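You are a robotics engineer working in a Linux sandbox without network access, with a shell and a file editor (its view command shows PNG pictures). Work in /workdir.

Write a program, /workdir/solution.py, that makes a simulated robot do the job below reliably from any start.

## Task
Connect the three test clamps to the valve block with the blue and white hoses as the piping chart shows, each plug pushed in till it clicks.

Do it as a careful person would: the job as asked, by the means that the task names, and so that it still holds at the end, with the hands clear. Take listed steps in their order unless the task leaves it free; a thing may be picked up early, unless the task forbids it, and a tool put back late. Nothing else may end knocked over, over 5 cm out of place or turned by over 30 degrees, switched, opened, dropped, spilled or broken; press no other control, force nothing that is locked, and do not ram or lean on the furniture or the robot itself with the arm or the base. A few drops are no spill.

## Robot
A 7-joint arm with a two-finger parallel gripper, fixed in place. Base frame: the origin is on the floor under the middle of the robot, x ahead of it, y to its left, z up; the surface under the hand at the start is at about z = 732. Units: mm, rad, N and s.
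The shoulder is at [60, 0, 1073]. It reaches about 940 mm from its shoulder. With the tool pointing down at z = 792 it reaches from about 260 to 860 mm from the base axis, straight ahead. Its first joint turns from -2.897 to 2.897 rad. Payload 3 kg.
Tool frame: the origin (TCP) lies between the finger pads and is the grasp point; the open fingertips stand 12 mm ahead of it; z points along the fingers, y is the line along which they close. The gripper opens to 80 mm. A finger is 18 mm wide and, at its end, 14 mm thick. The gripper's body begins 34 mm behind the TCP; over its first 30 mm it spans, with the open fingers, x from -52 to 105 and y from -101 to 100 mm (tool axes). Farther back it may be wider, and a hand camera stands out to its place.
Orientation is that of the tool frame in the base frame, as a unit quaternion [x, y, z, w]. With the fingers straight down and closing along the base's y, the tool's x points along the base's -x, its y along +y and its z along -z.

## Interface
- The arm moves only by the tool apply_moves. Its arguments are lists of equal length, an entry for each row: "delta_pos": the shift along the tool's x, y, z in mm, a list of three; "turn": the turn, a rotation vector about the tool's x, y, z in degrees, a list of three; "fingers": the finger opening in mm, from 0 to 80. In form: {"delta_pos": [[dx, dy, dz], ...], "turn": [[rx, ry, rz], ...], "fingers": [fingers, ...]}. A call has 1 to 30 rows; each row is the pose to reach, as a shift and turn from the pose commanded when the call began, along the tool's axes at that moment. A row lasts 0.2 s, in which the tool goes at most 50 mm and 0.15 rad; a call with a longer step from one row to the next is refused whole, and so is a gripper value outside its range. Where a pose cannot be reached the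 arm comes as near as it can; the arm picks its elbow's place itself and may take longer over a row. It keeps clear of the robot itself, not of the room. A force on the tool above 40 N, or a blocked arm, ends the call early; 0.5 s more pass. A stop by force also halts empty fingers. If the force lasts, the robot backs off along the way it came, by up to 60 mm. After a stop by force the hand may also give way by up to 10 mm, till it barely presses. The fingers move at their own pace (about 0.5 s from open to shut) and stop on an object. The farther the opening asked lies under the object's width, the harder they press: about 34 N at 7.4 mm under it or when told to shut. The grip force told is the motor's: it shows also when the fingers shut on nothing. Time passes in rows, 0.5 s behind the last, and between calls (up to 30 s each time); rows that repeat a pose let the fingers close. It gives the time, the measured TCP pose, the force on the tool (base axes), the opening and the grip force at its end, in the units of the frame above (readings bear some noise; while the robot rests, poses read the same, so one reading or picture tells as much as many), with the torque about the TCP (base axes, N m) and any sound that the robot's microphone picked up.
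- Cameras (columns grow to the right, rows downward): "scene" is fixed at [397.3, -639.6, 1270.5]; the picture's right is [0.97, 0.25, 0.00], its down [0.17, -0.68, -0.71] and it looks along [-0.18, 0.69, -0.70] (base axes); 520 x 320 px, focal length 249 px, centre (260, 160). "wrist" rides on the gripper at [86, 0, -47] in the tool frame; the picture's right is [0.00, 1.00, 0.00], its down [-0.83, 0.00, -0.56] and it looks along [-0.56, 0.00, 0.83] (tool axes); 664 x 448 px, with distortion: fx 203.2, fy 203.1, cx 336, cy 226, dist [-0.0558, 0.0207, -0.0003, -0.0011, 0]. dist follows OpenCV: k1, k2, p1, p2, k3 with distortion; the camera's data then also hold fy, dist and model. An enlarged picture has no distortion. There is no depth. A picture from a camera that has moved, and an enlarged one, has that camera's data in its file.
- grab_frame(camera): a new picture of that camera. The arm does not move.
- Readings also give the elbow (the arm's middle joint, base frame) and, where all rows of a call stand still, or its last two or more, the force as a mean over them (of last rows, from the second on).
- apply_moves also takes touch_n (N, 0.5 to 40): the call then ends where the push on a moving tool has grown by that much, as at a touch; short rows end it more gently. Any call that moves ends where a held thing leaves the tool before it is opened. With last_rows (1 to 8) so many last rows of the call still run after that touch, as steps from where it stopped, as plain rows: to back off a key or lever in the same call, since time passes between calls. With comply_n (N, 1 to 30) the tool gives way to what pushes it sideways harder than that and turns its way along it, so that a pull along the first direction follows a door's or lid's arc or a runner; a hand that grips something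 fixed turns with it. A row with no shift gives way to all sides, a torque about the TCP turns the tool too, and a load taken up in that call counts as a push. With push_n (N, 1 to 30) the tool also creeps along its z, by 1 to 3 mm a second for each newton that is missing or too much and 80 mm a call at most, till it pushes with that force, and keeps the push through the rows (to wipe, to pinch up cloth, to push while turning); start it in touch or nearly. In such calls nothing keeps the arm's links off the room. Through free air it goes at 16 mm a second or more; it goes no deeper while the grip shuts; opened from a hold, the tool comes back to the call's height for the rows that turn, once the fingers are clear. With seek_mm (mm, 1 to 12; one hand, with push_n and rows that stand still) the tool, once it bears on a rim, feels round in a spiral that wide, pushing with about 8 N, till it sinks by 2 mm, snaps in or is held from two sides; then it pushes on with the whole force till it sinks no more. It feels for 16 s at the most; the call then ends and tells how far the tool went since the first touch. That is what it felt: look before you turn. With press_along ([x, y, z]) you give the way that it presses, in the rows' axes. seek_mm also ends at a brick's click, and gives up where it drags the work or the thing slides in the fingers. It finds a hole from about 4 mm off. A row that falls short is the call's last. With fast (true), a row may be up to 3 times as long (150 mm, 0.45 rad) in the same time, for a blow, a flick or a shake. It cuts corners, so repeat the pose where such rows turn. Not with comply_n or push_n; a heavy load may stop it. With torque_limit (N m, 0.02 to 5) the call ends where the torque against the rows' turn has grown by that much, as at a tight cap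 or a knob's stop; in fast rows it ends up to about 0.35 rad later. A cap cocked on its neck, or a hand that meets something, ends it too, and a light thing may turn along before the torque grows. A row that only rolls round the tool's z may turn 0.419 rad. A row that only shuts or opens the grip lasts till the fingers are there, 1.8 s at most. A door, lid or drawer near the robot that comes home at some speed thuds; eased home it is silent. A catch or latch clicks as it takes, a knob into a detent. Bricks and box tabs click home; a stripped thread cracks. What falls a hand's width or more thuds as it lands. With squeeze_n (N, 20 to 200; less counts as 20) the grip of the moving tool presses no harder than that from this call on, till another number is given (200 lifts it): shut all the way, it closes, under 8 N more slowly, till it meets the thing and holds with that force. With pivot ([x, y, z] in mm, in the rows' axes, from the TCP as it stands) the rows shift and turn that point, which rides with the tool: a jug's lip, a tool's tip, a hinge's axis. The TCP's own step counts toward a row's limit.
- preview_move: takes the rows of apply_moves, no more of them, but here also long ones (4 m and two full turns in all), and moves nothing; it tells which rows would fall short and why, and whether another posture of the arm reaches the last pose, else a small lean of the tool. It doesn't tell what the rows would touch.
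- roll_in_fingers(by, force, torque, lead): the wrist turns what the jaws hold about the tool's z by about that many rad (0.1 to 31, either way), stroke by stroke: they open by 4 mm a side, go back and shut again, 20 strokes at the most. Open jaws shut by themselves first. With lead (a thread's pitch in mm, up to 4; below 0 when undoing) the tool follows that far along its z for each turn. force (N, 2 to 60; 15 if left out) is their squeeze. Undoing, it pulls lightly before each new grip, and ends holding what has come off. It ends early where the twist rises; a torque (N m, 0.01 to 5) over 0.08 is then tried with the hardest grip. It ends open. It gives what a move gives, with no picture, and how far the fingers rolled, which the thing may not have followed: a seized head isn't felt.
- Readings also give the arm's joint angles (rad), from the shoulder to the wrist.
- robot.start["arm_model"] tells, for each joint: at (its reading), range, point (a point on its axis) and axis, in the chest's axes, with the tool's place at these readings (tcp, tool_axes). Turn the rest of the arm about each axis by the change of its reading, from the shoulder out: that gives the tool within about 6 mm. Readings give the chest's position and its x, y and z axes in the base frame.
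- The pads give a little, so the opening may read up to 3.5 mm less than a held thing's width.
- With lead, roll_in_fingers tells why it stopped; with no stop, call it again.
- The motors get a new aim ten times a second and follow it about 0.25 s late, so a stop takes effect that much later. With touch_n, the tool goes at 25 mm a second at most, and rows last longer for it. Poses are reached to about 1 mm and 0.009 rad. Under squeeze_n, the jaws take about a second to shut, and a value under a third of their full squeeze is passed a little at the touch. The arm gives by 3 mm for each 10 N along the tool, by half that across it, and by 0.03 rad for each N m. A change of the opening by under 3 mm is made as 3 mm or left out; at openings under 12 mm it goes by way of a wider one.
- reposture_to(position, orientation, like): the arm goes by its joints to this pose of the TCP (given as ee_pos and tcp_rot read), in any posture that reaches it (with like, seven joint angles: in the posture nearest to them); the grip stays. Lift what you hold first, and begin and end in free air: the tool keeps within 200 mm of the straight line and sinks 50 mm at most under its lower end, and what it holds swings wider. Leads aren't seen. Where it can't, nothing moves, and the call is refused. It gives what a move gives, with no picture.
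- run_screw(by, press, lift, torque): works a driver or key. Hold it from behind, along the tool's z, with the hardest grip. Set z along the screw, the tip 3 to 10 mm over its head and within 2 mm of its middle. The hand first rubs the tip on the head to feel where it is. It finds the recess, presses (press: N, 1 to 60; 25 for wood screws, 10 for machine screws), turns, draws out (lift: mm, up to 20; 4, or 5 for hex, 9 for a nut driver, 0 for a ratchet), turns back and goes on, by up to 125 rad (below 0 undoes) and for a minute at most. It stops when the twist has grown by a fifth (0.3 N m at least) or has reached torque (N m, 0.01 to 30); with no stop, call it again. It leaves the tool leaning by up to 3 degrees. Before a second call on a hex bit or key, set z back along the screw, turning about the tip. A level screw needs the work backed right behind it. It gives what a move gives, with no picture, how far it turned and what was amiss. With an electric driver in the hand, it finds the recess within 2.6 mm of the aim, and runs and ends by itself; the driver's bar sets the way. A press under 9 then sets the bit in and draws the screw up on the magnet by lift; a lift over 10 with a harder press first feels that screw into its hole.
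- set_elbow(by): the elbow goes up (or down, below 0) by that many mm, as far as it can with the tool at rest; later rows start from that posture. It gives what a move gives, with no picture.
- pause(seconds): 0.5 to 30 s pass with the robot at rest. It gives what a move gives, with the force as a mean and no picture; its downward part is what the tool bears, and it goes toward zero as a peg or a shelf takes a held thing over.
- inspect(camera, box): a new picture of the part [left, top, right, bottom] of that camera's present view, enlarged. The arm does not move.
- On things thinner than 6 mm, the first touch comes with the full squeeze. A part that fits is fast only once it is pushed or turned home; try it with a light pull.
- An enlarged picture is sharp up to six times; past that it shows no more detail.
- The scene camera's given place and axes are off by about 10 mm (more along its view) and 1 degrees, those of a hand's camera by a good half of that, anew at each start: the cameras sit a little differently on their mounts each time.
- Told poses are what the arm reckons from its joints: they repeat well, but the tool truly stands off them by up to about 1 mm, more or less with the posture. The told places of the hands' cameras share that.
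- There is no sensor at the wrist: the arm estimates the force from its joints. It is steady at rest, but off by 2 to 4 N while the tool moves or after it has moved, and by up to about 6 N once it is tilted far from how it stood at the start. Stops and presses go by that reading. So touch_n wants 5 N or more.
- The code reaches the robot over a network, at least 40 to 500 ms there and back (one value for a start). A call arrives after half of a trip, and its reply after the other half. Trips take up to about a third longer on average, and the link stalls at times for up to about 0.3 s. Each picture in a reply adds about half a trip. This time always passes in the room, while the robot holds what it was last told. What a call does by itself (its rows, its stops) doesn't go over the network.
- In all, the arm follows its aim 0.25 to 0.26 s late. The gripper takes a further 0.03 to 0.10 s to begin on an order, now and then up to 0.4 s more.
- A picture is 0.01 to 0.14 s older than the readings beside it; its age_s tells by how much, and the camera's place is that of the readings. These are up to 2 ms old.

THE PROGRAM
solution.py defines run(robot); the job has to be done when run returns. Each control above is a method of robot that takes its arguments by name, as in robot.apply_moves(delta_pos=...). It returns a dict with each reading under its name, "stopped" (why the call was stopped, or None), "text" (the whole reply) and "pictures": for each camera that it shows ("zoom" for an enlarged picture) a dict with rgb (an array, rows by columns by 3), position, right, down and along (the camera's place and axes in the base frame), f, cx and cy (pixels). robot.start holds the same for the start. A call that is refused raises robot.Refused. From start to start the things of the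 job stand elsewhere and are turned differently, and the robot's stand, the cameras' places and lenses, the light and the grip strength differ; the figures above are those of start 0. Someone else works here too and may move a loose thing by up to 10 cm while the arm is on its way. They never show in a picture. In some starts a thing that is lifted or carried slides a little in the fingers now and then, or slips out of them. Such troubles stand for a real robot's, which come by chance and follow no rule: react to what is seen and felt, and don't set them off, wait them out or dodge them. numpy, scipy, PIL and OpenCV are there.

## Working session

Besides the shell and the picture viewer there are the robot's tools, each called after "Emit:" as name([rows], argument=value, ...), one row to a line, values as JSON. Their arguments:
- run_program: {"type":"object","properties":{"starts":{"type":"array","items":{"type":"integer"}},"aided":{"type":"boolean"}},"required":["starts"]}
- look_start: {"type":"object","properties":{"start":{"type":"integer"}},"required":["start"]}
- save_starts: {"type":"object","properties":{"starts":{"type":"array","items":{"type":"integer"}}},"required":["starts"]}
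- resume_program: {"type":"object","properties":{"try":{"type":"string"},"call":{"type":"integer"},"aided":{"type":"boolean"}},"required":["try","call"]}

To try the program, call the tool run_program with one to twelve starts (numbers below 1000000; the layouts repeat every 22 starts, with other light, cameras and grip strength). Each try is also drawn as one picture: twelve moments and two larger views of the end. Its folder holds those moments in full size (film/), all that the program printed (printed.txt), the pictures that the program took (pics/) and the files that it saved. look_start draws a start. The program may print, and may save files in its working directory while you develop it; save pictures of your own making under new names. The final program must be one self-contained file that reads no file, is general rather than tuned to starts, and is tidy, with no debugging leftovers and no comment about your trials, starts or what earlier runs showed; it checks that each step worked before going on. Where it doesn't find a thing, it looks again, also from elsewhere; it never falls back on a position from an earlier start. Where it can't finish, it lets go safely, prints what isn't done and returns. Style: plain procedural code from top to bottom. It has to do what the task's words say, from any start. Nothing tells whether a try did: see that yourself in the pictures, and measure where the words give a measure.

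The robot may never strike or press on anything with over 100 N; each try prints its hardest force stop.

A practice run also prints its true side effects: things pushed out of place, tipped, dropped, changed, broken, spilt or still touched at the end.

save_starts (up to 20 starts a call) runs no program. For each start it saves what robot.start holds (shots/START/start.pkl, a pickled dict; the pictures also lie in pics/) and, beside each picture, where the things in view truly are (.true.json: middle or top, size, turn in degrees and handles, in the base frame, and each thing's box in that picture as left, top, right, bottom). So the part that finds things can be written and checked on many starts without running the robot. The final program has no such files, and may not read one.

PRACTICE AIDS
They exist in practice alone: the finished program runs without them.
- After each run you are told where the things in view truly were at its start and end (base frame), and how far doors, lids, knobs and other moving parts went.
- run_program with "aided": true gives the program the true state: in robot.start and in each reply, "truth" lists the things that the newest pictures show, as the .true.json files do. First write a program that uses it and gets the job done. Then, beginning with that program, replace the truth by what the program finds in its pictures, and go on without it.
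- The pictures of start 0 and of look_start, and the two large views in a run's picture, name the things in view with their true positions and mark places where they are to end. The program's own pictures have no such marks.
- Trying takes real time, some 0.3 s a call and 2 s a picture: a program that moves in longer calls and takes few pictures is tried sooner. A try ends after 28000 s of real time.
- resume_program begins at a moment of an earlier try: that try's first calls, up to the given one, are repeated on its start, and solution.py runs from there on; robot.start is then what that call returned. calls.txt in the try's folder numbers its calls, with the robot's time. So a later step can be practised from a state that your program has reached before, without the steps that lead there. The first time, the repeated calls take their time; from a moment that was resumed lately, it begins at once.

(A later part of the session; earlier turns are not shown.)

View /workdir/v/a.png

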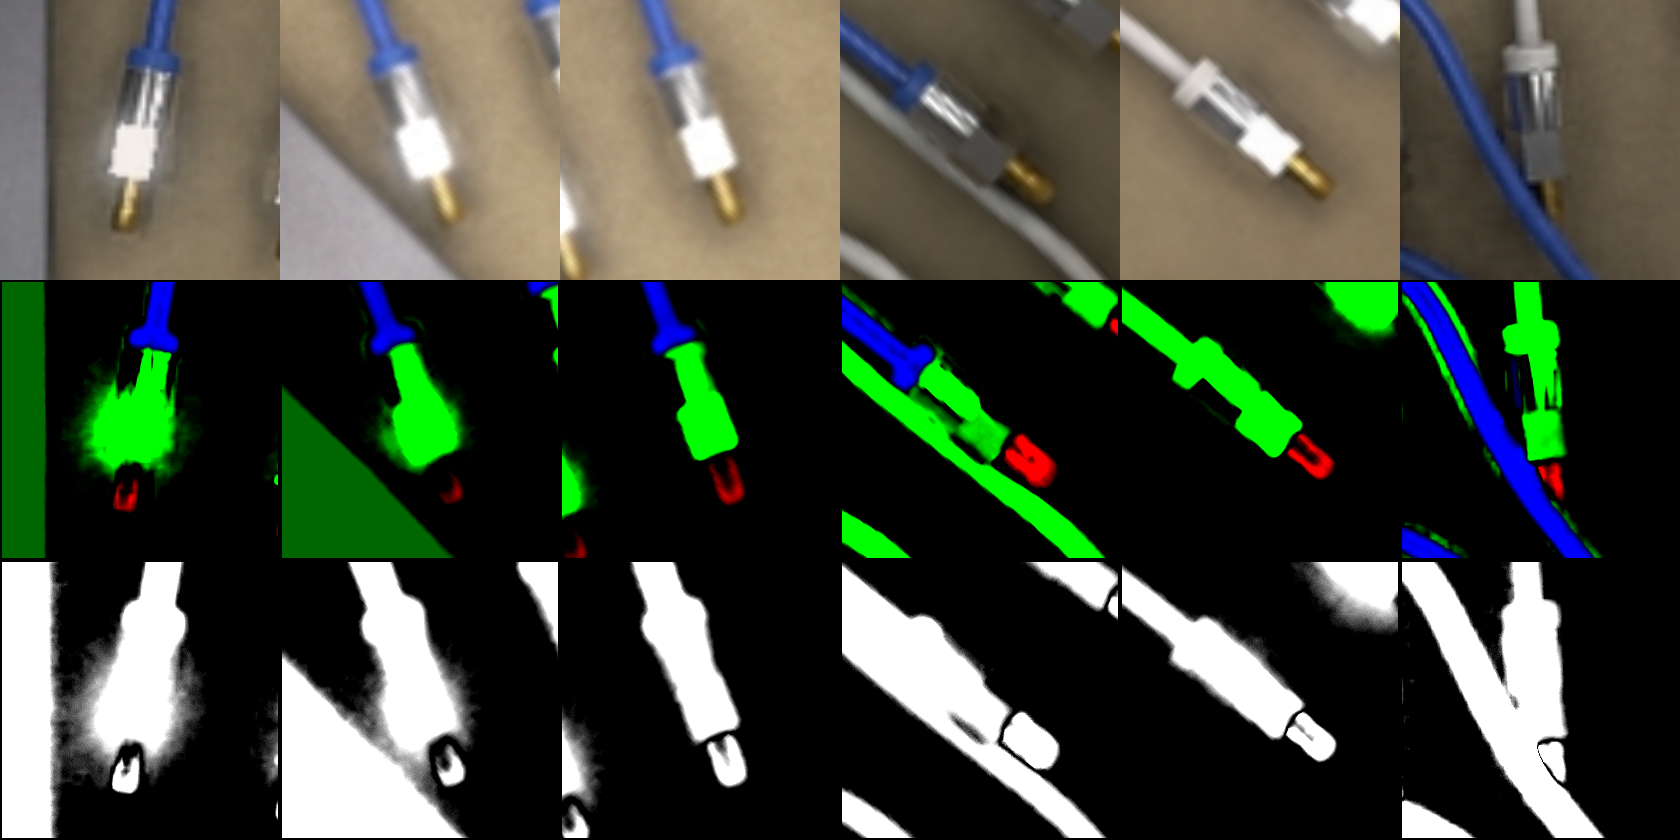

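```bash
cd /workdir; ls; ls src dev runs; wc -l src/*; cat src/a_base.py
```

```text
dev
pics
runs
shots
solution.py
src
start0
v
dev:
cal0.pkl
dbg.py
e1.py
e10.py
e11.py
e2.py
e3.py
e4.py
e5.py
e6.py
e7.py
e8.py
e9.py
geo1.py
lib0.py
mont.py
mv.py
off.py
rect.py
s1.py
t1.py
t2.py
t3.py
t4.py
t5.py
t6.py
t7.py
t8.py

runs:
002_start1
004_start0
005_start0
006_start0
007_start0
007_start1
007_start10
007_start11
007_start2
007_start3
007_start4
007_start5
007_start6
007_start7
007_start8
007_start9
008_start0
009_start0
010_start0
011_start0
012_start0
013_start0
014_start0
015_start0
015_start1
015_start10
015_start11
015_start2
015_start3
015_start4
015_start5
015_start6
015_start7
015_start8
015_start9

src:
a_base.py
b_cam.py
c_plate.py
d_chart.py
d_hose.py
e_arm.py
  138 src/a_base.py
   77 src/b_cam.py
   92 src/c_plate.py
   24 src/d_chart.py
  103 src/d_hose.py
   96 src/e_arm.py
  530 total
"""Connects three test clamps to a valve block with six hoses, as the piping chart shows.

Lengths are in mm. A pose is [x, y, z, yaw, pitch, roll] with angles in degrees: with pitch and roll zero the
fingers point down and the hand camera stands out towards the yaw; a positive pitch swings the fingers that way too.
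"""
from itertools import combinations
from types import SimpleNamespace

import cv2
import numpy as np
from scipy import ndimage
from scipy.optimize import least_squares, linear_sum_assignment
from scipy.spatial.transform import Rotation

UP = np.array([0.0, 0.0, 1.0])

# The test plate in its own frame: x from the clamps to the valve block, y to the left, z above the table.
VALVE_PORTS = {name: np.array([67.0, y, 53.0]) for name, y in
               zip(("1A", "1B", "2A", "2B", "3A", "3B"), (124, 76, 24, -24, -76, -124))}
CLAMP_PORTS = {name: np.array([-67.0, y, 64.0]) for name, y in
               zip(("X OUT", "X IN", "Y OUT", "Y IN", "Z OUT", "Z IN"), (142, 94, 24, -24, -94, -142))}
PORTS = {**VALVE_PORTS, **CLAMP_PORTS}
CLAMP_LABEL, CLAMP_PITCH = (-110.0, 0.0, 51.0), 118.0

# The chart is an A3 sheet that leans back. Places on it are (up the sheet, to the left of its middle).
CHART_SIZE, CHART_SLOPE = (300.0, 420.0), np.radians(60)
CHART_LABEL, CHART_PITCH = (32.3, 59.4), 97.2
CHART_VALVE_Y, CHART_CLAMP_Y = (162, 122.5, 79.6, 40, -3.2, -42.7), (176.3, 137, 79.4, 40, -18, -57.3)
CHART_LINE = (209.6, 185.0, 113.0, 89.0)    # a line's dot at the valve, its two bends and its dot at the clamp

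# A plug, measured back from its tip: the brass nose, the hexagon, the round barrel and the collar end here.
NOSE, HEXAGON, BARREL, COLLAR = 13.0, 25.0, 40.0, 45.0
PLUG_RADIUS, HOSE_LENGTH = 8.0, 345.0

now = SimpleNamespace()      # the robot, its newest readings and what it was last told
world = SimpleNamespace()    # what has been found out about the scene


class Trouble(Exception):
    """A step did not work out."""


# ---------------------------------------------------------------- geometry

def unit(v):
    v = np.asarray(v, float)
    return v / np.maximum(np.linalg.norm(v, axis=-1, keepdims=True), 1e-9)


def heading(degrees):
    a = np.radians(degrees)
    return np.stack([np.cos(a), np.sin(a), np.zeros_like(a)], -1)


def azimuth(v):
    return np.degrees(np.arctan2(v[..., 1], v[..., 0]))


def wrap(degrees):
    return (degrees + 180.0) % 360.0 - 180.0


def axes_of(poses):
    angles = np.asarray(poses, float)[..., [3, 5, 4]] + [0, 180, 0]
    turns = Rotation.from_euler("ZXY", angles.reshape(-1, 3), degrees=True)
    return turns.as_matrix().reshape(angles.shape + (3,))


def pose_of(position, axes):
    yaw, roll, pitch = Rotation.from_matrix(axes @ np.diag([1.0, -1.0, -1.0])).as_euler("ZXY", degrees=True)
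    return np.r_[position, yaw, -pitch, roll]


def placed(frame, points):
    """Points of a frame (x, y, z, yaw) that stands on the table, in the base frame."""
    return np.asarray(points, float) @ Rotation.from_euler("z", frame[3], degrees=True).as_matrix().T + frame[:3]


def seen_from(frame, points):
    return (np.asarray(points, float) - frame[:3]) @ Rotation.from_euler("z", frame[3], degrees=True).as_matrix()


# ---------------------------------------------------------------- talking to the robot

def note(reply):
    now.reply = reply
    now.position = np.array(reply["ee_pos"], float)
    now.axes = Rotation.from_quat(reply["tcp_rot"]).as_matrix()
    now.joints = np.array(reply["joint angles"], float)
    now.force = np.array(reply.get("mean force", reply["force"]), float)
    now.width = reply["gripper_width"]
    if reply["stopped"]:
        now.pose = pose_of(now.position, now.axes)
    return reply


def steps_along(way, step=40.0, turn=7.0):
    """Rows from the first pose of a way through the others."""
    rows = []
    for a, b in zip(way, way[1:]):
        change = np.asarray(b, float) - a
        count = int(np.ceil(max(np.linalg.norm(change[:3]) / step, np.linalg.norm(change[3:]) / turn, 1)))
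        rows += [a + change * k / count for k in range(1, count + 1)]
    return np.array(rows)


def send(rows, **options):
    """Runs rows of poses; tells whether they ran to their end."""
    rows = np.asarray(rows, float)
    for first in range(0, len(rows), 30):
        part = rows[first:first + 30]
        origin, axes = now.pose[:3], axes_of(now.pose)
        now.pose = part[-1].copy()
        reply = note(now.robot.apply_moves(
            delta_pos=((part[:, :3] - origin) @ axes).tolist(),
            turn=Rotation.from_matrix(axes.T @ axes_of(part)).as_rotvec(degrees=True).tolist(),
            fingers=[now.opening] * len(part), **options))
        log("send", len(part), "t", reply["clock"], "to", part[-1], "err", now.position - part[-1, :3], "F", now.force, "w", now.width, "q", now.joints, reply["stopped"] or "", reply.get("heard", ""))  #DBG
        if reply["stopped"]:
            return False
    return True


def go(*way, step=40.0, turn=7.0, rest=0, **options):
    """Goes through poses; the first one's yaw is reached the short way round."""
    start = now.pose.copy()
    start[3] = way[0][3] + wrap(start[3] - way[0][3])
    rows = steps_along([start, *way], step, turn)
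    return send(np.r_[rows, np.repeat(rows[-1:], rest, 0)], **options)


def shifted(pose, by):
    return np.r_[pose[:3] + by, pose[3:]]


def set_fingers(opening):
    now.opening = opening
    return send([now.pose] * 3)
```

```bash
cd /workdir; cat src/b_cam.py src/c_plate.py
```

```text
# ---------------------------------------------------------------- pictures

def camera_of(picture):
    return SimpleNamespace(
        rgb=picture["rgb"], told_place=np.array(picture["position"], float),
        told_axes=np.column_stack([picture["right"], picture["down"], picture["along"]]),
        focal=np.array([picture["f"], picture.get("fy", picture["f"])]),
        centre=np.array([picture["cx"], picture["cy"]]), dist=picture.get("dist"))


def true_pose(view, mount=None):
    """Place and axes of the hand camera, allowing for how it sits on its mount."""
    mount = world.mount if mount is None else mount
    return view.told_place + view.told_axes @ mount[:3], view.told_axes @ Rotation.from_rotvec(mount[3:]).as_matrix()


def project(view, points, mount=None):
    place, axes = true_pose(view, mount)
    local = (np.asarray(points, float) - place) @ axes
    xy = local[..., :2] / np.maximum(local[..., 2:], 1.0)
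    if view.dist is not None:
        r2 = np.minimum((xy ** 2).sum(-1, keepdims=True), 4.0)
        xy = xy * (1 + view.dist[0] * r2 + view.dist[1] * r2 ** 2)
    return view.centre + view.focal * xy


def top_view(view, origin, yaw, size, scale):
    """The picture laid flat on a level plane: rows run along the yaw, columns to its left. Also each pixel's place."""
    along, across = ((np.arange(int(s * scale)) - (int(s * scale) - 1) / 2) / scale for s in size)
    places = origin + along[:, None, None] * heading(yaw) + across[None, :, None] * heading(yaw + 90.0)
    return sample(view, places), places


def sample(view, places):
    pixels = (project(view, places) - 0.5).astype(np.float32)
    return cv2.remap(view.rgb, pixels[..., 0], pixels[..., 1], cv2.INTER_LINEAR).astype(np.float32)


def hand_camera(position, axes):
    return SimpleNamespace(**{**vars(world.lens), "told_place": position + axes @ world.lens.told_place,
                              "told_axes": axes @ world.lens.told_axes})


def take_picture(points=None):
    """A picture of the hand camera: the whole view, or enlarged to take in the given points."""
    if points is None:
        return keep(camera_of(now.robot.grab_frame(camera="wrist")["pictures"]["wrist"]))  #DBG
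        return camera_of(now.robot.grab_frame(camera="wrist")["pictures"]["wrist"])
    pixels = project(hand_camera(now.position, now.axes), points)
    limit = np.array(world.lens.rgb.shape[1::-1])
    low, high = np.clip(pixels.min(0), 0, limit - 20), np.clip(pixels.max(0), 20, limit)
    box = [int(v) for v in (*low, *np.maximum(high, low + 20))]
    return keep(camera_of(now.robot.inspect(camera="wrist", box=box)["pictures"]["zoom"]))  #DBG
    return camera_of(now.robot.inspect(camera="wrist", box=box)["pictures"]["zoom"])


def viewing_pose(place, yaw, pitch):
    """The pose that puts the hand camera at a place; at a pitch of 34 it looks straight down."""
    pose = np.array([0, 0, 0, yaw, pitch, 0.0])
    pose[:3] = place - axes_of(pose) @ world.lens.told_place
    return pose


def corners(x, y, z):
    return np.array([[a, b, c] for a in x for b in y for c in z], float)


def blobs(mask, places, scale):
    """Centre, area and places of each patch of a mask."""
    labels, count = ndimage.label(mask)
    found = []
    for k, box in enumerate(ndimage.find_objects(labels), 1):
        points = places[box][labels[box] == k]
        found.append((points.mean(0), len(points) / scale ** 2, points))
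    return found


# ---------------------------------------------------------------- the test plate

def yellow(rgb):
    red, green, blue = np.moveaxis(rgb, -1, 0)
    return (red > 50) & (green > 0.65 * red) & (green < 1.1 * red) & (blue < 0.52 * green)


def frame_from_labels(view, table, middle, pitch):
    """The frame of a thing that faces the robot with three yellow labels in a row, or None.

    middle is the place of the middle label in that frame, and pitch the step from one label to the next."""
    flat, places = top_view(view, np.r_[view.told_place[:2], table + middle[2]], 0.0, (1400, 1400), 0.7)
    patches = cv2.morphologyEx(yellow(flat).astype(np.uint8), cv2.MORPH_CLOSE, np.ones((7, 7)))
    labels = [centre for centre, area, _ in blobs(patches, places, 0.7) if 120 < area < 2500]
    best, frame = 14.0, None
    for trio in combinations(labels, 3):
        for k in range(3):
            left, centre, right = np.roll(trio, k, 0)
            misfit = abs(np.linalg.norm(left - right) / 2 - pitch) + np.linalg.norm(left + right - 2 * centre)
            if misfit < best:
                yaw = azimuth(left - right) - 90
                yaw = wrap(yaw if heading(yaw) @ centre > 0 else yaw + 180)
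                best, frame = misfit, np.r_[placed(np.r_[np.mean(trio, 0), yaw], -np.array(middle)), yaw]
    return frame


def hole_scores(grey, scale):
    """How much each pixel looks like the middle of a port: a dark disc, lighter all round."""
    grey = np.log(grey + 20)
    disc = cv2.getStructuringElement(cv2.MORPH_ELLIPSE, (int(4.5 * scale) | 1,) * 2).astype(np.float32)
    inside = cv2.filter2D(grey, -1, disc / disc.sum())
    smooth = cv2.GaussianBlur(grey, (0, 0), 0.4 * scale)
    rim = [ndimage.shift(smooth, 4.7 * scale * heading(a)[:2], order=1, mode="nearest") for a in range(0, 360, 30)]
    return np.clip(np.sort(rim, 0)[:6].mean(0) - inside, 0, 0.8)


def hole_middle(view, guess):
    """The middle of the dark disc round a guess, from a circle through its edge; None if it is not clear."""
    radii, rays = np.arange(1.5, 6.01, 0.1), heading(np.arange(0, 360, 10.0))
    for _ in range(2):
        grey = np.log(sample(view, guess + rays[:, None] * radii[None, :, None]).mean(-1) + 20)
        rise = ndimage.gaussian_filter1d(grey, 3, axis=1, order=1) * (np.abs(radii - 3.8) < 1.4)
        edge = radii[rise.argmax(1)]
        design = np.c_[rays[:, :2], np.ones(len(rays))]
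        fit = least_squares(lambda c: design @ c - edge, [0, 0, 3.8], loss="soft_l1", f_scale=0.15)
        guess = guess + np.r_[fit.x[:2], 0]
    return guess if np.median(np.abs(fit.fun)) < 0.2 and abs(fit.x[2] - 3.8) < 0.5 else None


def ports_in(view, reach):
    """Pixel of each port that a picture shows, looked for within reach of where it is expected."""
    scale, found = 3.0, {}
    for row in (VALVE_PORTS, CLAMP_PORTS):
        layout = np.array(list(row.values()))
        middle = placed(world.plate, layout.mean(0))
        flat, places = top_view(view, middle, world.plate[3], (2 * reach + 40, 2 * reach + 330), scale)
        score = hole_scores(flat.mean(-1), scale)
        wide = cv2.dilate(score, np.ones((7, 7)))
        shifts = np.mgrid[-reach:reach + 1, -reach:reach + 1].reshape(2, -1).T
        best = 0.0, None
        for slant in np.linspace(-0.04, 0.04, 9):
            for stretch in np.linspace(0.96, 1.04, 9):
                offsets = shifts[:, None] + layout[:, 1:2] * [slant, stretch]
                cells = np.round(offsets * scale + (np.array(score.shape) - 1) / 2).astype(int)
                totals = wide[cells[..., 0], cells[..., 1]].sum(1)
                if totals.max() > best[0]:
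                    best = totals.max(), cells[totals.argmax()]
        if best[0] < 1.0:
            continue
        for name, (i, j) in zip(row, best[1]):
            near = np.s_[i - 6:i + 7, j - 6:j + 7]
            peak = np.unravel_index(score[near].argmax(), score[near].shape)
            hole = hole_middle(view, places[near][peak]) if score[near][peak] > 0.15 else None
            if hole is not None:
                found[name] = project(view, hole)
    return found


def adjust(sightings):
    """Fits the plate's frame and the camera's seat on its mount to all ports seen so far."""
    def misfit(x):
        pixels = [(project(view, placed(x[:4], [PORTS[name] for name in found]), x[4:]) - list(found.values())).ravel()
                  for view, found in sightings]
        return np.concatenate(pixels + [x[4:7] / 20, x[7:] / 0.04])

    fit = least_squares(misfit, np.r_[world.plate, world.mount], loss="soft_l1", f_scale=0.7,
                        x_scale=[1] * 7 + [0.004] * 3)
    world.plate, world.mount = fit.x[:4], fit.x[4:]
    log("adjust", [len(f) for v, f in sightings], world.plate, world.mount[:3], np.degrees(world.mount[3:]), "rms", np.sqrt(np.mean(fit.fun ** 2)))  #DBG
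    return np.median(np.abs(fit.fun))
```

```bash
cd /workdir; cat src/d_chart.py src/d_hose.py
```

```text
# ---------------------------------------------------------------- the chart

def on_chart(up, left):
    up, left = np.broadcast_arrays(up, left)
    return np.stack([up * np.cos(CHART_SLOPE), left, 3 + up * np.sin(CHART_SLOPE)], -1)


def lines_on_chart(view):
    """(valve port, clamp port, colour) of each line that the chart's drawing shows, or None if it is unclear."""
    up, left = np.mgrid[0:CHART_SIZE[0], -CHART_SIZE[1] / 2:CHART_SIZE[1] / 2]
    sheet = sample(view, placed(world.chart, on_chart(up, left)))
    paper = np.median(sheet[120:180, 130:390], axis=(0, 1))
    inks = {"blue": sheet[..., 2] / paper[2] > 1.8 * sheet[..., 0] / paper[0], "white": sheet[..., 2] > 1.08 * paper[2]}
    along = np.linspace(CHART_LINE[-1], CHART_LINE[0], 60)
    lines = [[np.interp(along, CHART_LINE[::-1], (low, low, high, high)) for low in CHART_CLAMP_Y] for high in CHART_VALVE_Y]
    columns = np.round(np.array(lines) + CHART_SIZE[1] / 2).astype(int)
    inked = np.array([ndimage.binary_dilation(ink, iterations=3)[along.astype(int), columns].mean(-1) for ink in inks.values()])
    pairs = list(zip(*linear_sum_assignment(-inked.max(0))))
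    log("chart", [round(inked[:, i, j].max(), 2) for i, j in pairs], np.sort(inked.max(0).ravel())[-7].round(2))  #DBG
    if min(inked[:, i, j].max() for i, j in pairs) < 0.75:
        return None
    return [(list(VALVE_PORTS)[i], list(CLAMP_PORTS)[j], list(inks)[inked[:, i, j].argmax()]) for i, j in pairs]


# ---------------------------------------------------------------- hoses and plugs

def ramp(x, low, high):
    return np.clip((x - low) / (high - low), 0, 1)


def colour_maps(view, origin, size, scale):
    """A flat map at the height of a lying plug's axis: how brassy, blue, white and unlike the table each spot is."""
    flat, places = top_view(view, origin, 0.0, size, scale)
    shown = ndimage.binary_erosion(flat.sum(-1) > 0, iterations=2)
    warmth = np.log((flat[..., 0] + 6) / (flat[..., 2] + 6)) - world.table_warmth
    light = np.log(flat.mean(-1) + 6)
    wood = (shown & (np.abs(warmth) < 0.09)).astype(np.float32)
    around = [cv2.blur(m, (int(50 * scale),) * 2) for m in (light * wood, wood)]
    lighter = light - (around[0] + 1e-3 * np.median(light[shown])) / (around[1] + 1e-3)
    x, y, _ = np.moveaxis(seen_from(world.plate, places), -1, 0)
    off_plate = (np.abs(x + 26) > 140) | (np.abs(y) > 187)
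    white = ramp(-warmth, 0.08, 0.2) * ramp(-warmth, 0.8, 0.55) * ramp(lighter, -0.1, 0.12) * (0.4 + 0.6 * off_plate)
    layers = dict(brass=ramp(warmth, 0.15, 0.55), blue=ramp(-warmth, 0.6, 1.2), white=white,
                  thing=ramp(np.abs(warmth), 0.07, 0.22))
    return SimpleNamespace(origin=places[0, 0], scale=scale, places=places, shown=shown, flat=flat,
                           **{name: (layer * shown).astype(np.float32) for name, layer in layers.items()})


def value_at(maps, layer, points):
    cells = (np.asarray(points)[..., :2] - maps.origin[:2]) * maps.scale
    return ndimage.map_coordinates(getattr(maps, layer), np.moveaxis(cells, -1, 0), order=1)


def plug_scores(maps, tips, yaws):
    """How well a plug with its tip at each place, pointing each way, explains a map; also its colour's lead."""
    def mean(layer, back, side):
        back, side = (v.ravel()[:, None] for v in np.meshgrid(back, side))
        spots = tips[:, None] - back * heading(yaws)[:, None] + side * heading(yaws + 90)[:, None]
        return value_at(maps, layer, spots).mean(1)

    nose, body = np.linspace(1, NOSE - 2, 6), np.linspace(NOSE + 2, BARREL - 1, 8)
    score = mean("brass", nose, (-2.2, 0, 2.2)) - 0.5 * mean("brass", nose, (-4.6, 4.6))
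    score += 0.4 * (mean("brass", (0.8,), (-1.5, 0, 1.5)) - mean("brass", (-0.8, -2), (-1.5, 0, 1.5)))
    score += mean("thing", body, (-5, -2, 2, 5)) - mean("brass", body, (-3, 0, 3)) - 0.6 * mean("thing", body, (-10.5, 10.5))
    blue, white = ((mean(c, (BARREL + 1.5, BARREL + 3.5), (-4, 0, 4)) + mean(c, COLLAR + np.array([2, 5, 8]), (-1, 1))) / 2
                   for c in ("blue", "white"))
    return score + np.maximum(blue, white), blue - 0.6 * white


def fit_plug(maps, tip, yaw, stages):
    """Shifts and turns a plug on ever finer grids till it fits a map best."""
    for reach, swing in stages:
        x, y, a = (v.ravel() for v in np.meshgrid(*[np.linspace(-1, 1, 7)] * 3))
        tips, yaws = tip + reach * np.c_[x, y, 0 * x], yaw + swing * a
        scores, leads = plug_scores(maps, tips, yaws)
        best = scores.argmax()
        tip, yaw = tips[best], yaws[best]
    return SimpleNamespace(tip=tip, yaw=wrap(yaw), score=scores[best], colour="blue" if leads[best] > 0.1 else "white")


def plugs_in(maps):
    found, yaws = [], np.arange(0, 360, 6.0)
    for centre, area, points in blobs(maps.brass > 0.45, maps.places, maps.scale):
        if 12 < area < 450:
            for spot in points[::max(1, len(points) // 6)] if area > 130 else [centre]:
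                tips = spot + (NOSE / 2 - 0.5) * heading(yaws)
                best = plug_scores(maps, tips, yaws)[0].argmax()
                found.append(fit_plug(maps, tips[best], yaws[best], ((3, 9), (1, 3))))
    plugs = []
    for plug in sorted(found, key=lambda p: -p.score):
        if plug.score > 1.45 and all(np.linalg.norm(plug.tip - other.tip) > 11 for other in plugs):
            plugs.append(plug)
    return plugs


def back_from_tip(plug, distance):
    return plug.tip - np.multiply.outer(distance, heading(plug.yaw))


def trace_hose(maps, plug, plugs):
    """Follows a hose from a plug by a beam search: its middle line, and the plug at its other end or None."""
    others = [other for other in plugs if other is not plug and other.colour == plug.colour]
    lines, yaws, scores = back_from_tip(plug, COLLAR)[None, None], np.array([plug.yaw + 180]), np.zeros(1)
    turns, step = np.array([0, -5, 5, -11, 11, -18, 18, -27, 27.0]), 5.0
    best = -np.inf, lines[0], None
    for count in range(1, int(HOSE_LENGTH / step) + 8):
        parents = np.repeat(np.arange(len(lines)), len(turns))
        turned = np.tile(turns, len(lines))
        yaws = yaws[parents] + turned
        spots, aside = lines[parents, -1] + step * heading(yaws), 5.5 * heading(yaws + 90)
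        sides = value_at(maps, plug.colour, spots + aside) + value_at(maps, plug.colour, spots - aside)
        gain = value_at(maps, plug.colour, spots) - 0.25 * sides - 0.25 - (turned / 32) ** 2
        again = np.linalg.norm(lines[parents, :-6] - spots[:, None], axis=2).min(1, initial=99) < 3
        scores = scores[parents] + gain - again
        order = np.argsort(-scores)
        cells = np.round(np.c_[spots[:, :2] / 2.5, yaws / 12][order])
        kept = order[np.sort(np.unique(cells, axis=0, return_index=True)[1])[:120]]
        lines, yaws, scores = np.concatenate([lines[parents[kept]], spots[kept, None]], 1), yaws[kept], scores[kept]
        if scores[0] > best[0]:
            best = scores[0], lines[0], None
        for other in others if count * step > HOSE_LENGTH - 70 else []:
            arrived = (np.linalg.norm(lines[:, -1] - back_from_tip(other, COLLAR), axis=1) < 5) & (np.abs(wrap(yaws - other.yaw)) < 40)
            if arrived.any() and scores[arrived].max() + 8 > best[0]:
                best = scores[arrived].max() + 8, lines[arrived][0], other
    return best[1:]
```

```bash
cd /workdir; cat src/e_arm.py dev/s1.py dev/dbg.py dev/off.py dev/mv.py dev/t7.py
```

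```text
# ---------------------------------------------------------------- the arm and what it must keep clear of

def learn_arm(start):
    model, chest = start["arm_model"], np.array(start["chest position"])
    axes = unit(model["axis"])
    world.arm = SimpleNamespace(
        at=np.array(model["at"]), low=np.array(model["range"])[:, 0], high=np.array(model["range"])[:, 1],
        points=np.array(model["point"]) + chest, axes=axes, cross=np.array([np.cross(np.eye(3), a) for a in axes]),
        tcp=np.array(model["tcp"]) + chest, tool=Rotation.from_matrix(np.array(model["tool_axes"]).T).as_matrix())


def forward(joints):
    """For many postures: the tool's place and axes, and each joint's place and axis."""
    arm = world.arm
    turn, shift = np.tile(np.eye(3), (len(joints), 1, 1)), np.zeros((len(joints), 3))
    points, axes = [], []
    for j in range(7):
        points.append(turn @ arm.points[j] + shift)
        axes.append(turn @ arm.axes[j])
        angle = (joints[:, j] - arm.at[j])[:, None, None]
        turn = turn @ (np.eye(3) + np.sin(angle) * arm.cross[j] + (1 - np.cos(angle)) * (arm.cross[j] @ arm.cross[j]))
        shift = points[-1] - turn @ arm.points[j]
    return turn @ arm.tcp + shift, turn @ arm.tool, np.stack(points, 1), np.stack(axes, 1)


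def track(joints, position, axes, rounds):
    """Follows tool poses by the least joint motion, as the robot does. Also gives the miss, in radians or 300 mm."""
    for _ in range(rounds):
        tcp, tool, points, joint_axes = forward(joints)
        miss = np.c_[(position - tcp) / 300, Rotation.from_matrix(axes @ tool.swapaxes(1, 2)).as_rotvec()]
        slope = np.concatenate([np.cross(joint_axes, tcp[:, None] - points) / 300, joint_axes], 2)
        change = (slope @ np.linalg.solve(slope.swapaxes(1, 2) @ slope + 1e-3 * np.eye(6), miss[..., None]))[..., 0]
        change *= np.minimum(1, 0.4 / np.abs(change).max(1, keepdims=True).clip(1e-9))
        joints = np.clip(joints + change, world.arm.low, world.arm.high)
    return joints, np.linalg.norm(miss, axis=1)


def hand_points(opening):
    """Points on the outside of the hand, in the tool's axes."""
    across = np.linspace(-101, 101, 15)
    return np.vstack([
        corners((-20, 0, 20), across, (-35,)), corners((-30, 30), across, (-60, -100)),
        corners((-52, -38), (-16, 0, 16), (-47, -65, -82)),
        [(x, y, z) for x, z in ((97, -51), (111, -71), (78, -66), (55, -80)) for y in (-13, 0, 13)],
        corners((-9, 9), np.outer((-1, 1), opening / 2 + np.array([0, 14])).ravel(), (12, -6)),
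        corners((-10, 10), (-opening / 2 - 24, opening / 2 + 24), (-28,))])


def plate_boxes():
    boxes = [((-165, -187, 0), (112, 187, 10)), ((39, -154, 0), (100, 154, 40)), ((87, -140, 0), (101, 140, 53))]
    boxes += [((-156, y - 44, 0), (-45, y + 44, 51)) for y in (-CLAMP_PITCH, 0, CLAMP_PITCH)]
    boxes += [(port * (1, 1, 0) - (9, 9, 0), port + (9, 9, 33 * (name in world.plugged))) for name, port in PORTS.items()]
    return np.array(boxes, float)


def room_at(points):
    """How far points are from the test plate and from the chart."""
    boxes, local = plate_boxes().astype(np.float32), seen_from(world.plate, points).astype(np.float32)
    room = np.full(local.shape[:-1], np.inf, np.float32)
    for low, high in boxes:
        beyond = np.maximum(low - local, local - high)
        room = np.minimum(room, np.linalg.norm(np.maximum(beyond, 0), axis=-1) + np.minimum(beyond.max(-1), 0))
    x, y, z = np.moveaxis(seen_from(world.chart, points), -1, 0)
    over_face, top = z * np.cos(CHART_SLOPE) - x * np.sin(CHART_SLOPE), on_chart(CHART_SIZE[0], 0.0)
    return np.minimum(room, np.max([over_face, np.abs(y) - CHART_SIZE[1] / 2, z - top[2], x - top[0] - 60], 0) - 5)


def hand_room(poses, opening):
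    """For many poses: how far the hand and the wrist's lower end stay from everything fixed."""
    poses = np.asarray(poses, float)
    axes = axes_of(poses).swapaxes(1, 2)
    hand = poses[:, None, :3] + hand_points(opening) @ axes
    wrist = poses[:, None, :3] + corners((0,), (0,), (-135, -165, -195, -225)) @ axes
    over_table = hand[..., 2].min(1) - world.plate[2] + 4
    return np.min([room_at(hand).min(1), room_at(wrist).min(1) - 50, over_table], 0)


def arm_room(joints):
    points = forward(joints)[2]
    links = points[:, None, 4] + np.linspace(0, 1, 6)[:, None] * (points[:, 3] - points[:, 4])[:, None]
    return np.minimum(room_at(links), links[..., 2] - world.plate[2]).min(1) - 70


def rehearse(ways, joints):
    """Plays ways through on the arm model: the postures along each, and its worst miss."""
    rows = [steps_along(way, 45.0, 9.0) for way in ways]
    length = max(len(r) for r in rows)
    rows = np.array([np.r_[r, np.repeat(r[-1:], length - len(r), 0)] for r in rows])
    axes, postures, worst = axes_of(rows), [np.broadcast_to(joints, (len(ways), 7))], 0
    for k in range(length):
        posture, miss = track(postures[-1], rows[:, k, :3], axes[:, k], 4)
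        postures.append(posture)
        worst = np.maximum(worst, miss)
    return rows, np.stack(postures, 1), worst
def run(robot):
    now.robot = robot; now.opening = 80.0
    note(robot.start); now.pose = pose_of(now.position, now.axes)
    lens = camera_of(robot.start["pictures"]["wrist"])
    lens.told_place, lens.told_axes = (lens.told_place - now.position) @ now.axes, now.axes.T @ lens.told_axes
    world.lens, world.mount = lens, np.zeros(6)
    for az in (25, 0, 50):
        go(viewing_pose(440*heading(az)+1200*UP, az+180, 22), rest=1)
        world.plate = plate_from_labels(take_picture(), 720.0)
        log('plate', world.plate)
        if world.plate is not None: break
    sightings=[]
    for place, yaw, pitch in (((30,0,360),180,50),((-20,-90,330),260,15),((-120,0,330),180,8),((-20,90,330),100,15)):
        go(viewing_pose(placed(world.plate,place), world.plate[3]+yaw, pitch), rest=2)
        view = take_picture(placed(world.plate, corners((-90,90),(-160,160),(55,))))
        found = ports_in(view, 16)
        if found:
            sightings.append((view,found)); adjust(sightings)
    go(viewing_pose(placed(world.plate,(-20,0,380)), world.plate[3]+180, -25), rest=2)
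    take_picture()
    take_picture(placed(world.plate, np.r_[corners((120,),(-300,300),(0,)),corners((400,),(-330,330),(270,))]))
    for side in (1,-1):
        go(viewing_pose(placed(world.plate,(30,side*250,480)), world.plate[3]+180, 22), rest=2)
        take_picture(placed(world.plate, corners((-200,260),(side*90,side*640),(0,))))
        pickle.dump(robot.grab_frame(camera='wrist').get('truth'),open('truth%d.pkl'%side,'wb'))
import pickle, builtins, time, copy
np.set_printoptions(precision=2, suppress=True, linewidth=250)
_log = open('log.txt', 'w') if globals().get('OFFLINE') is None else None
_n = [0]
def log(*a):
    if _log: builtins.print(*a, file=_log, flush=True)
    elif globals().get('VERBOSE'): builtins.print(*a)
def keep(view):
    _n[0] += 1
    if _log:
        pickle.dump((vars(view), {k: v for k, v in vars(world).items() if k not in ('lens',)}, now.pose, now.position, now.axes, now.joints), open('v%03d.pkl' % _n[0], 'wb'))
        log('picture', _n[0])
    return view
import glob,pickle,sys
def load(parts=None,verbose=True):
    g={'OFFLINE':1,'VERBOSE':verbose,'__name__':'sol'}
    fs=sorted(glob.glob('/workdir/src/*.py')); fs.insert(1,'/workdir/dev/dbg.py')
    for f in fs: exec(compile(open(f).read(),f,'exec'),g)
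    return g
def view_of(g,f):
    v,w,pose,pos,axes,q=pickle.load(open(f,'rb'))
    for k,x in w.items(): setattr(g['world'],k,x)
    n=g['now']; n.pose,n.position,n.axes,n.joints=pose,pos,axes,q
    return g['SimpleNamespace'](**v)
import sys,pickle,cv2,numpy as np,re
out,cols,sc=sys.argv[1],int(sys.argv[2]),float(sys.argv[3]); ims=[]
for f in sys.argv[4:]:
    im=cv2.imread(f) if f.endswith('png') else pickle.load(open(f,'rb'))[0]['rgb'][...,::-1]
    im=cv2.resize(im,None,fx=sc,fy=sc,interpolation=cv2.INTER_AREA if sc<1 else cv2.INTER_CUBIC)
    cv2.putText(im,re.sub(r'.*start|\.p..','',f),(3,14),0,.5,(0,255,255),1); ims.append(im)
h=max(i.shape[0] for i in ims); w=max(i.shape[1] for i in ims)
M=np.zeros((h*-(-len(ims)//cols),w*cols,3),np.uint8)
for k,i in enumerate(ims): M[k//cols*h:k//cols*h+i.shape[0],k%cols*w:k%cols*w+i.shape[1]]=i
cv2.imwrite(out,M)
import sys; sys.path.insert(0,'dev')
from off import *
g=load(); globals().update(g)
ims=[]
def draw(m,plugs):
    im=np.ascontiguousarray(m.flat.astype(np.uint8)[...,::-1])
    px=lambda P: np.round((P[...,:2]-m.origin[:2])*m.scale)[...,::-1].astype(np.int32)
    for p in plugs:
        cv2.polylines(im,[px(p.line)],False,(0,0,255) if p.mate is None else (0,200,0),1)
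        cv2.line(im,px(p.tip),px(back_from_tip(p,45.)),(255,255,0) if p.colour=='blue' else (255,0,255),1)
        cv2.putText(im,'%.1f'%p.score,px(p.tip)+[-8,12],0,.35,(0,0,0),1)
    return im
for k in range(12):
    v=view_of(g,f'runs/015_start{k}/v007.pkl')
    world.chart=frame_from_labels(v,world.plate[2],on_chart(*CHART_LABEL),CHART_PITCH)
    L=lines_on_chart(v); print(k,seen_from(world.plate,world.chart[:3]),round(world.chart[3]-world.plate[3],1),L if k==0 else L==L0); L0=L
    for n,side in ((8,1),(9,-1)):
        v=view_of(g,f'runs/015_start{k}/v00{n}.pkl')
        w=np.log((v.rgb[...,0]+6.)/(v.rgb[...,2]+6.)); world.table_warmth=np.median(w[(w>.25)&(w<.9)])
        t=time.time()
        m=colour_maps(v,placed(world.plate,(30,side*350,8)),(640,640),1.0); P=plugs_in(m); t1=time.time()-t
        for p in P: p.line,p.mate=trace_hose(m,p,P)
        T=[x for x in pickle.load(open(f'runs/015_start{k}/truth{side}.pkl','rb')) if 'plug' in x['name']]
        e=[]
        for p in P:
            c=back_from_tip(p,22.5); x=min(T,key=lambda x:np.linalg.norm(x['centre']-c)); e.append('%.1f%s/%d'%(np.linalg.norm(x['centre']-c),'' if x['name'][0]==p.colour[0] else 'WRONG',len(p.line)*5))
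        print('  ',side,'w%.2f'%world.table_warmth,len(P),'t %.1f %.1f'%(t1,time.time()-t),e)
        if k in(0,2,7,8,10,11): ims.append(draw(m,P)[80:560,60:580])
cv2.imwrite('v/a.png',np.vstack([np.hstack(ims[i:i+4]) for i in range(0,12,4)]))
```

```bash
cd /workdir; python3 dev/t7.py; cat dev/t8.py | head -60
```

```text
chart [np.float64(0.98), np.float64(0.98), np.float64(1.0), np.float64(1.0), np.float64(1.0), np.float64(1.0)] 0.55
0 [232.51  72.53   0.  ] 14.8 [('1A', 'Y OUT', 'blue'), ('1B', 'Y IN', 'white'), ('2A', 'X OUT', 'blue'), ('2B', 'X IN', 'white'), ('3A', 'Z OUT', 'blue'), ('3B', 'Z IN', 'white')]
   1 w0.34 6 t 0.1 1.2 ['0.9/370', '1.1/370', '1.8/370', '1.2/365', '0.7/365', '258.4WRONG/290']
   -1 w0.35 5 t 0.1 1.0 ['167.4/375', '0.7/370', '132.8/375', '1.5/370', '1.9/370']
chart [np.float64(0.98), np.float64(0.98), np.float64(1.0), np.float64(1.0), np.float64(1.0), np.float64(1.0)] 0.58
1 [183.25 -33.39  -0.  ] 2.6 True
   1 w0.34 6 t 0.1 1.5 ['0.9/370', '1.5/370', '1.5/370', '1.0/365', '1.1/375', '0.5/370']
   -1 w0.36 6 t 0.2 1.7 ['1.1/375', '1.9/370', '116.8WRONG/375', '76.3WRONG/375', '0.5/370', '1.1/370']
chart [np.float64(0.98), np.float64(0.98), np.float64(1.0), np.float64(1.0), np.float64(1.0), np.float64(1.0)] 0.53
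2 [ 199.01 -117.15    0.  ] 7.5 True
   1 w0.36 5 t 0.2 1.4 ['1.2/370', '1.1/370', '0.8/370', '4.1/385', '1.1/370']
   -1 w0.36 6 t 0.2 1.7 ['1.1/370', '1.1/370', '92.7WRONG/375', '94.6WRONG/375', '0.8/370', '3.9WRONG/310']
chart [np.float64(0.98), np.float64(0.98), np.float64(1.0), np.float64(1.0), np.float64(1.0), np.float64(1.0)] 0.6
3 [ 193.53 -128.53    0.  ] 10.5 True
   1 w0.31 6 t 0.2 1.7 ['2.9/370', '2.0/365', '2.2/370', '2.8/365', '2.1/365', '2.5/370']
   -1 w0.33 7 t 0.2 2.0 ['1.6/370', '1.9/370', '2.3/365', '93.2WRONG/370', '2.2/370', '124.6WRONG/365', '189.7/385']
chart [np.float64(0.98), np.float64(0.97), np.float64(1.0), np.float64(1.0), np.float64(1.0), np.float64(1.0)] 0.53
4 [214.42 -22.4   -0.  ] -8.0 True
   1 w0.35 9 t 0.4 2.8 ['1.7/370', '1.2/375', '1.8/375', '1.7/370', '1.8/360', '2.3/360', '182.7WRONG/60', '204.2WRONG/385', '172.3WRONG/70']
   -1 w0.37 6 t 0.2 1.8 ['129.9WRONG/370', '88.4WRONG/375', '2.1/370', '1.5/370', '1.5/370', '2.2/370']
chart [np.float64(0.98), np.float64(0.97), np.float64(1.0), np.float64(1.0), np.float64(1.0), np.float64(1.0)] 0.53
5 [240.37  11.65  -0.  ] -3.7 True
   1 w0.27 7 t 0.2 2.0 ['1.5/375', '1.4/375', '1.3/370', '1.4/370', '1.6/370', '1.4/370', '82.4WRONG/130']
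   -1 w0.28 6 t 0.2 1.7 ['1.1/375', '124.9WRONG/370', '1.5/375', '1.3/370', '2.0/370', '89.0WRONG/370']
chart [np.float64(0.98), np.float64(0.98), np.float64(1.0), np.float64(1.0), np.float64(1.0), np.float64(1.0)] 0.73
6 [ 235.19 -124.46   -0.  ] 14.9 True
   1 w0.32 7 t 0.2 2.0 ['1.5/375', '1.5/375', '2.0/375', '1.8/370', '1.4/375', '1.7/370', '212.1/15']
   -1 w0.33 6 t 0.2 1.7 ['2.1/370', '107.8WRONG/370', '1.9/375', '1.4/375', '1.8/370', '74.1WRONG/370']
chart [np.float64(0.98), np.float64(0.98), np.float64(1.0), np.float64(1.0), np.float64(1.0), np.float64(1.0)] 0.72
7 [230.92  36.4   -0.  ] 0.9 True
   1 w0.31 8 t 0.3 2.3 ['0.9/370', '0.7/370', '1.9/365', '0.9/375', '1.0/375', '2.1/365', '75.2WRONG/55', '104.4WRONG/15']
   -1 w0.32 6 t 0.2 1.7 ['0.7/370', '96.3WRONG/375', '118.6WRONG/370', '0.7/370', '0.8/370', '1.8/370']
chart [np.float64(0.98), np.float64(0.98), np.float64(1.0), np.float64(1.0), np.float64(1.0), np.float64(1.0)] 0.63
8 [200.92 108.71   0.  ] 9.6 True
   1 w0.32 6 t 0.2 1.8 ['0.9/375', '1.4/375', '1.0/370', '1.1/370', '1.0/370', '1.2/370']
   -1 w0.34 6 t 0.2 1.7 ['122.0WRONG/370', '1.0/375', '1.7/370', '1.1/375', '1.0/370', '82.2WRONG/375']
chart [np.float64(0.98), np.float64(0.98), np.float64(1.0), np.float64(1.0), np.float64(1.0), np.float64(1.0)] 0.52
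9 [238.41  40.64   0.  ] -13.6 True
   1 w0.32 6 t 0.2 1.7 ['0.9/370', '1.4/370', '0.8/365', '0.9/370', '1.0/370', '0.8/370']
   -1 w0.34 6 t 0.2 1.7 ['162.0WRONG/375', '1.5/370', '1.5/370', '134.1WRONG/370', '1.5/365', '1.6/365']
chart [np.float64(0.98), np.float64(0.98), np.float64(1.0), np.float64(1.0), np.float64(1.0), np.float64(1.0)] 0.52
10 [241.88 -34.99   0.  ] -5.3 True
   1 w0.36 5 t 0.2 1.5 ['2.2/370', '1.7/370', '2.2/370', '1.9/365', '1.9/365']
   -1 w0.38 6 t 0.1 1.2 ['94.9WRONG/370', '134.6WRONG/370', '1.7/315', '1.5/385', '1.5/370', '1.7/370']
chart [np.float64(0.98), np.float64(0.97), np.float64(1.0), np.float64(1.0), np.float64(1.0), np.float64(1.0)] 0.55
11 [238.45  17.88  -0.  ] 10.5 True
   1 w0.35 6 t 0.2 1.7 ['1.1/370', '0.6/375', '2.1/360', '0.9/370', '1.1/370', '1.7/360']
   -1 w0.37 6 t 0.2 1.4 ['1.4/370', '217.1/370', '1.6/370', '1.5/375', '177.9/370', '1.7/370']
import sys; sys.path.insert(0,'dev')
from off import *
g=load(); globals().update(g)
rows=[]
for k,n,c in ((0,8,(549,207)),(10,8,(168,596)),(10,8,(153,635)),(2,9,(605,267)),(11,9,(567,200)),(0,9,(688,-227))):
    v=view_of(g,f'runs/015_start{k}/v00{n}.pkl')
    w=np.log((v.rgb[...,0]+6.)/(v.rgb[...,2]+6.)); world.table_warmth=np.median(w[(w>.25)&(w<.9)])
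    m=colour_maps(v,np.r_[c,728.5],(70,70),4.0)
    rows.append(np.vstack([m.flat]+[np.dstack([m.brass,m.white,m.blue])*255]+[np.dstack([m.thing]*3)*255]))
cv2.imwrite('v/a.png',np.hstack(rows)[...,::-1].astype(np.uint8))
```

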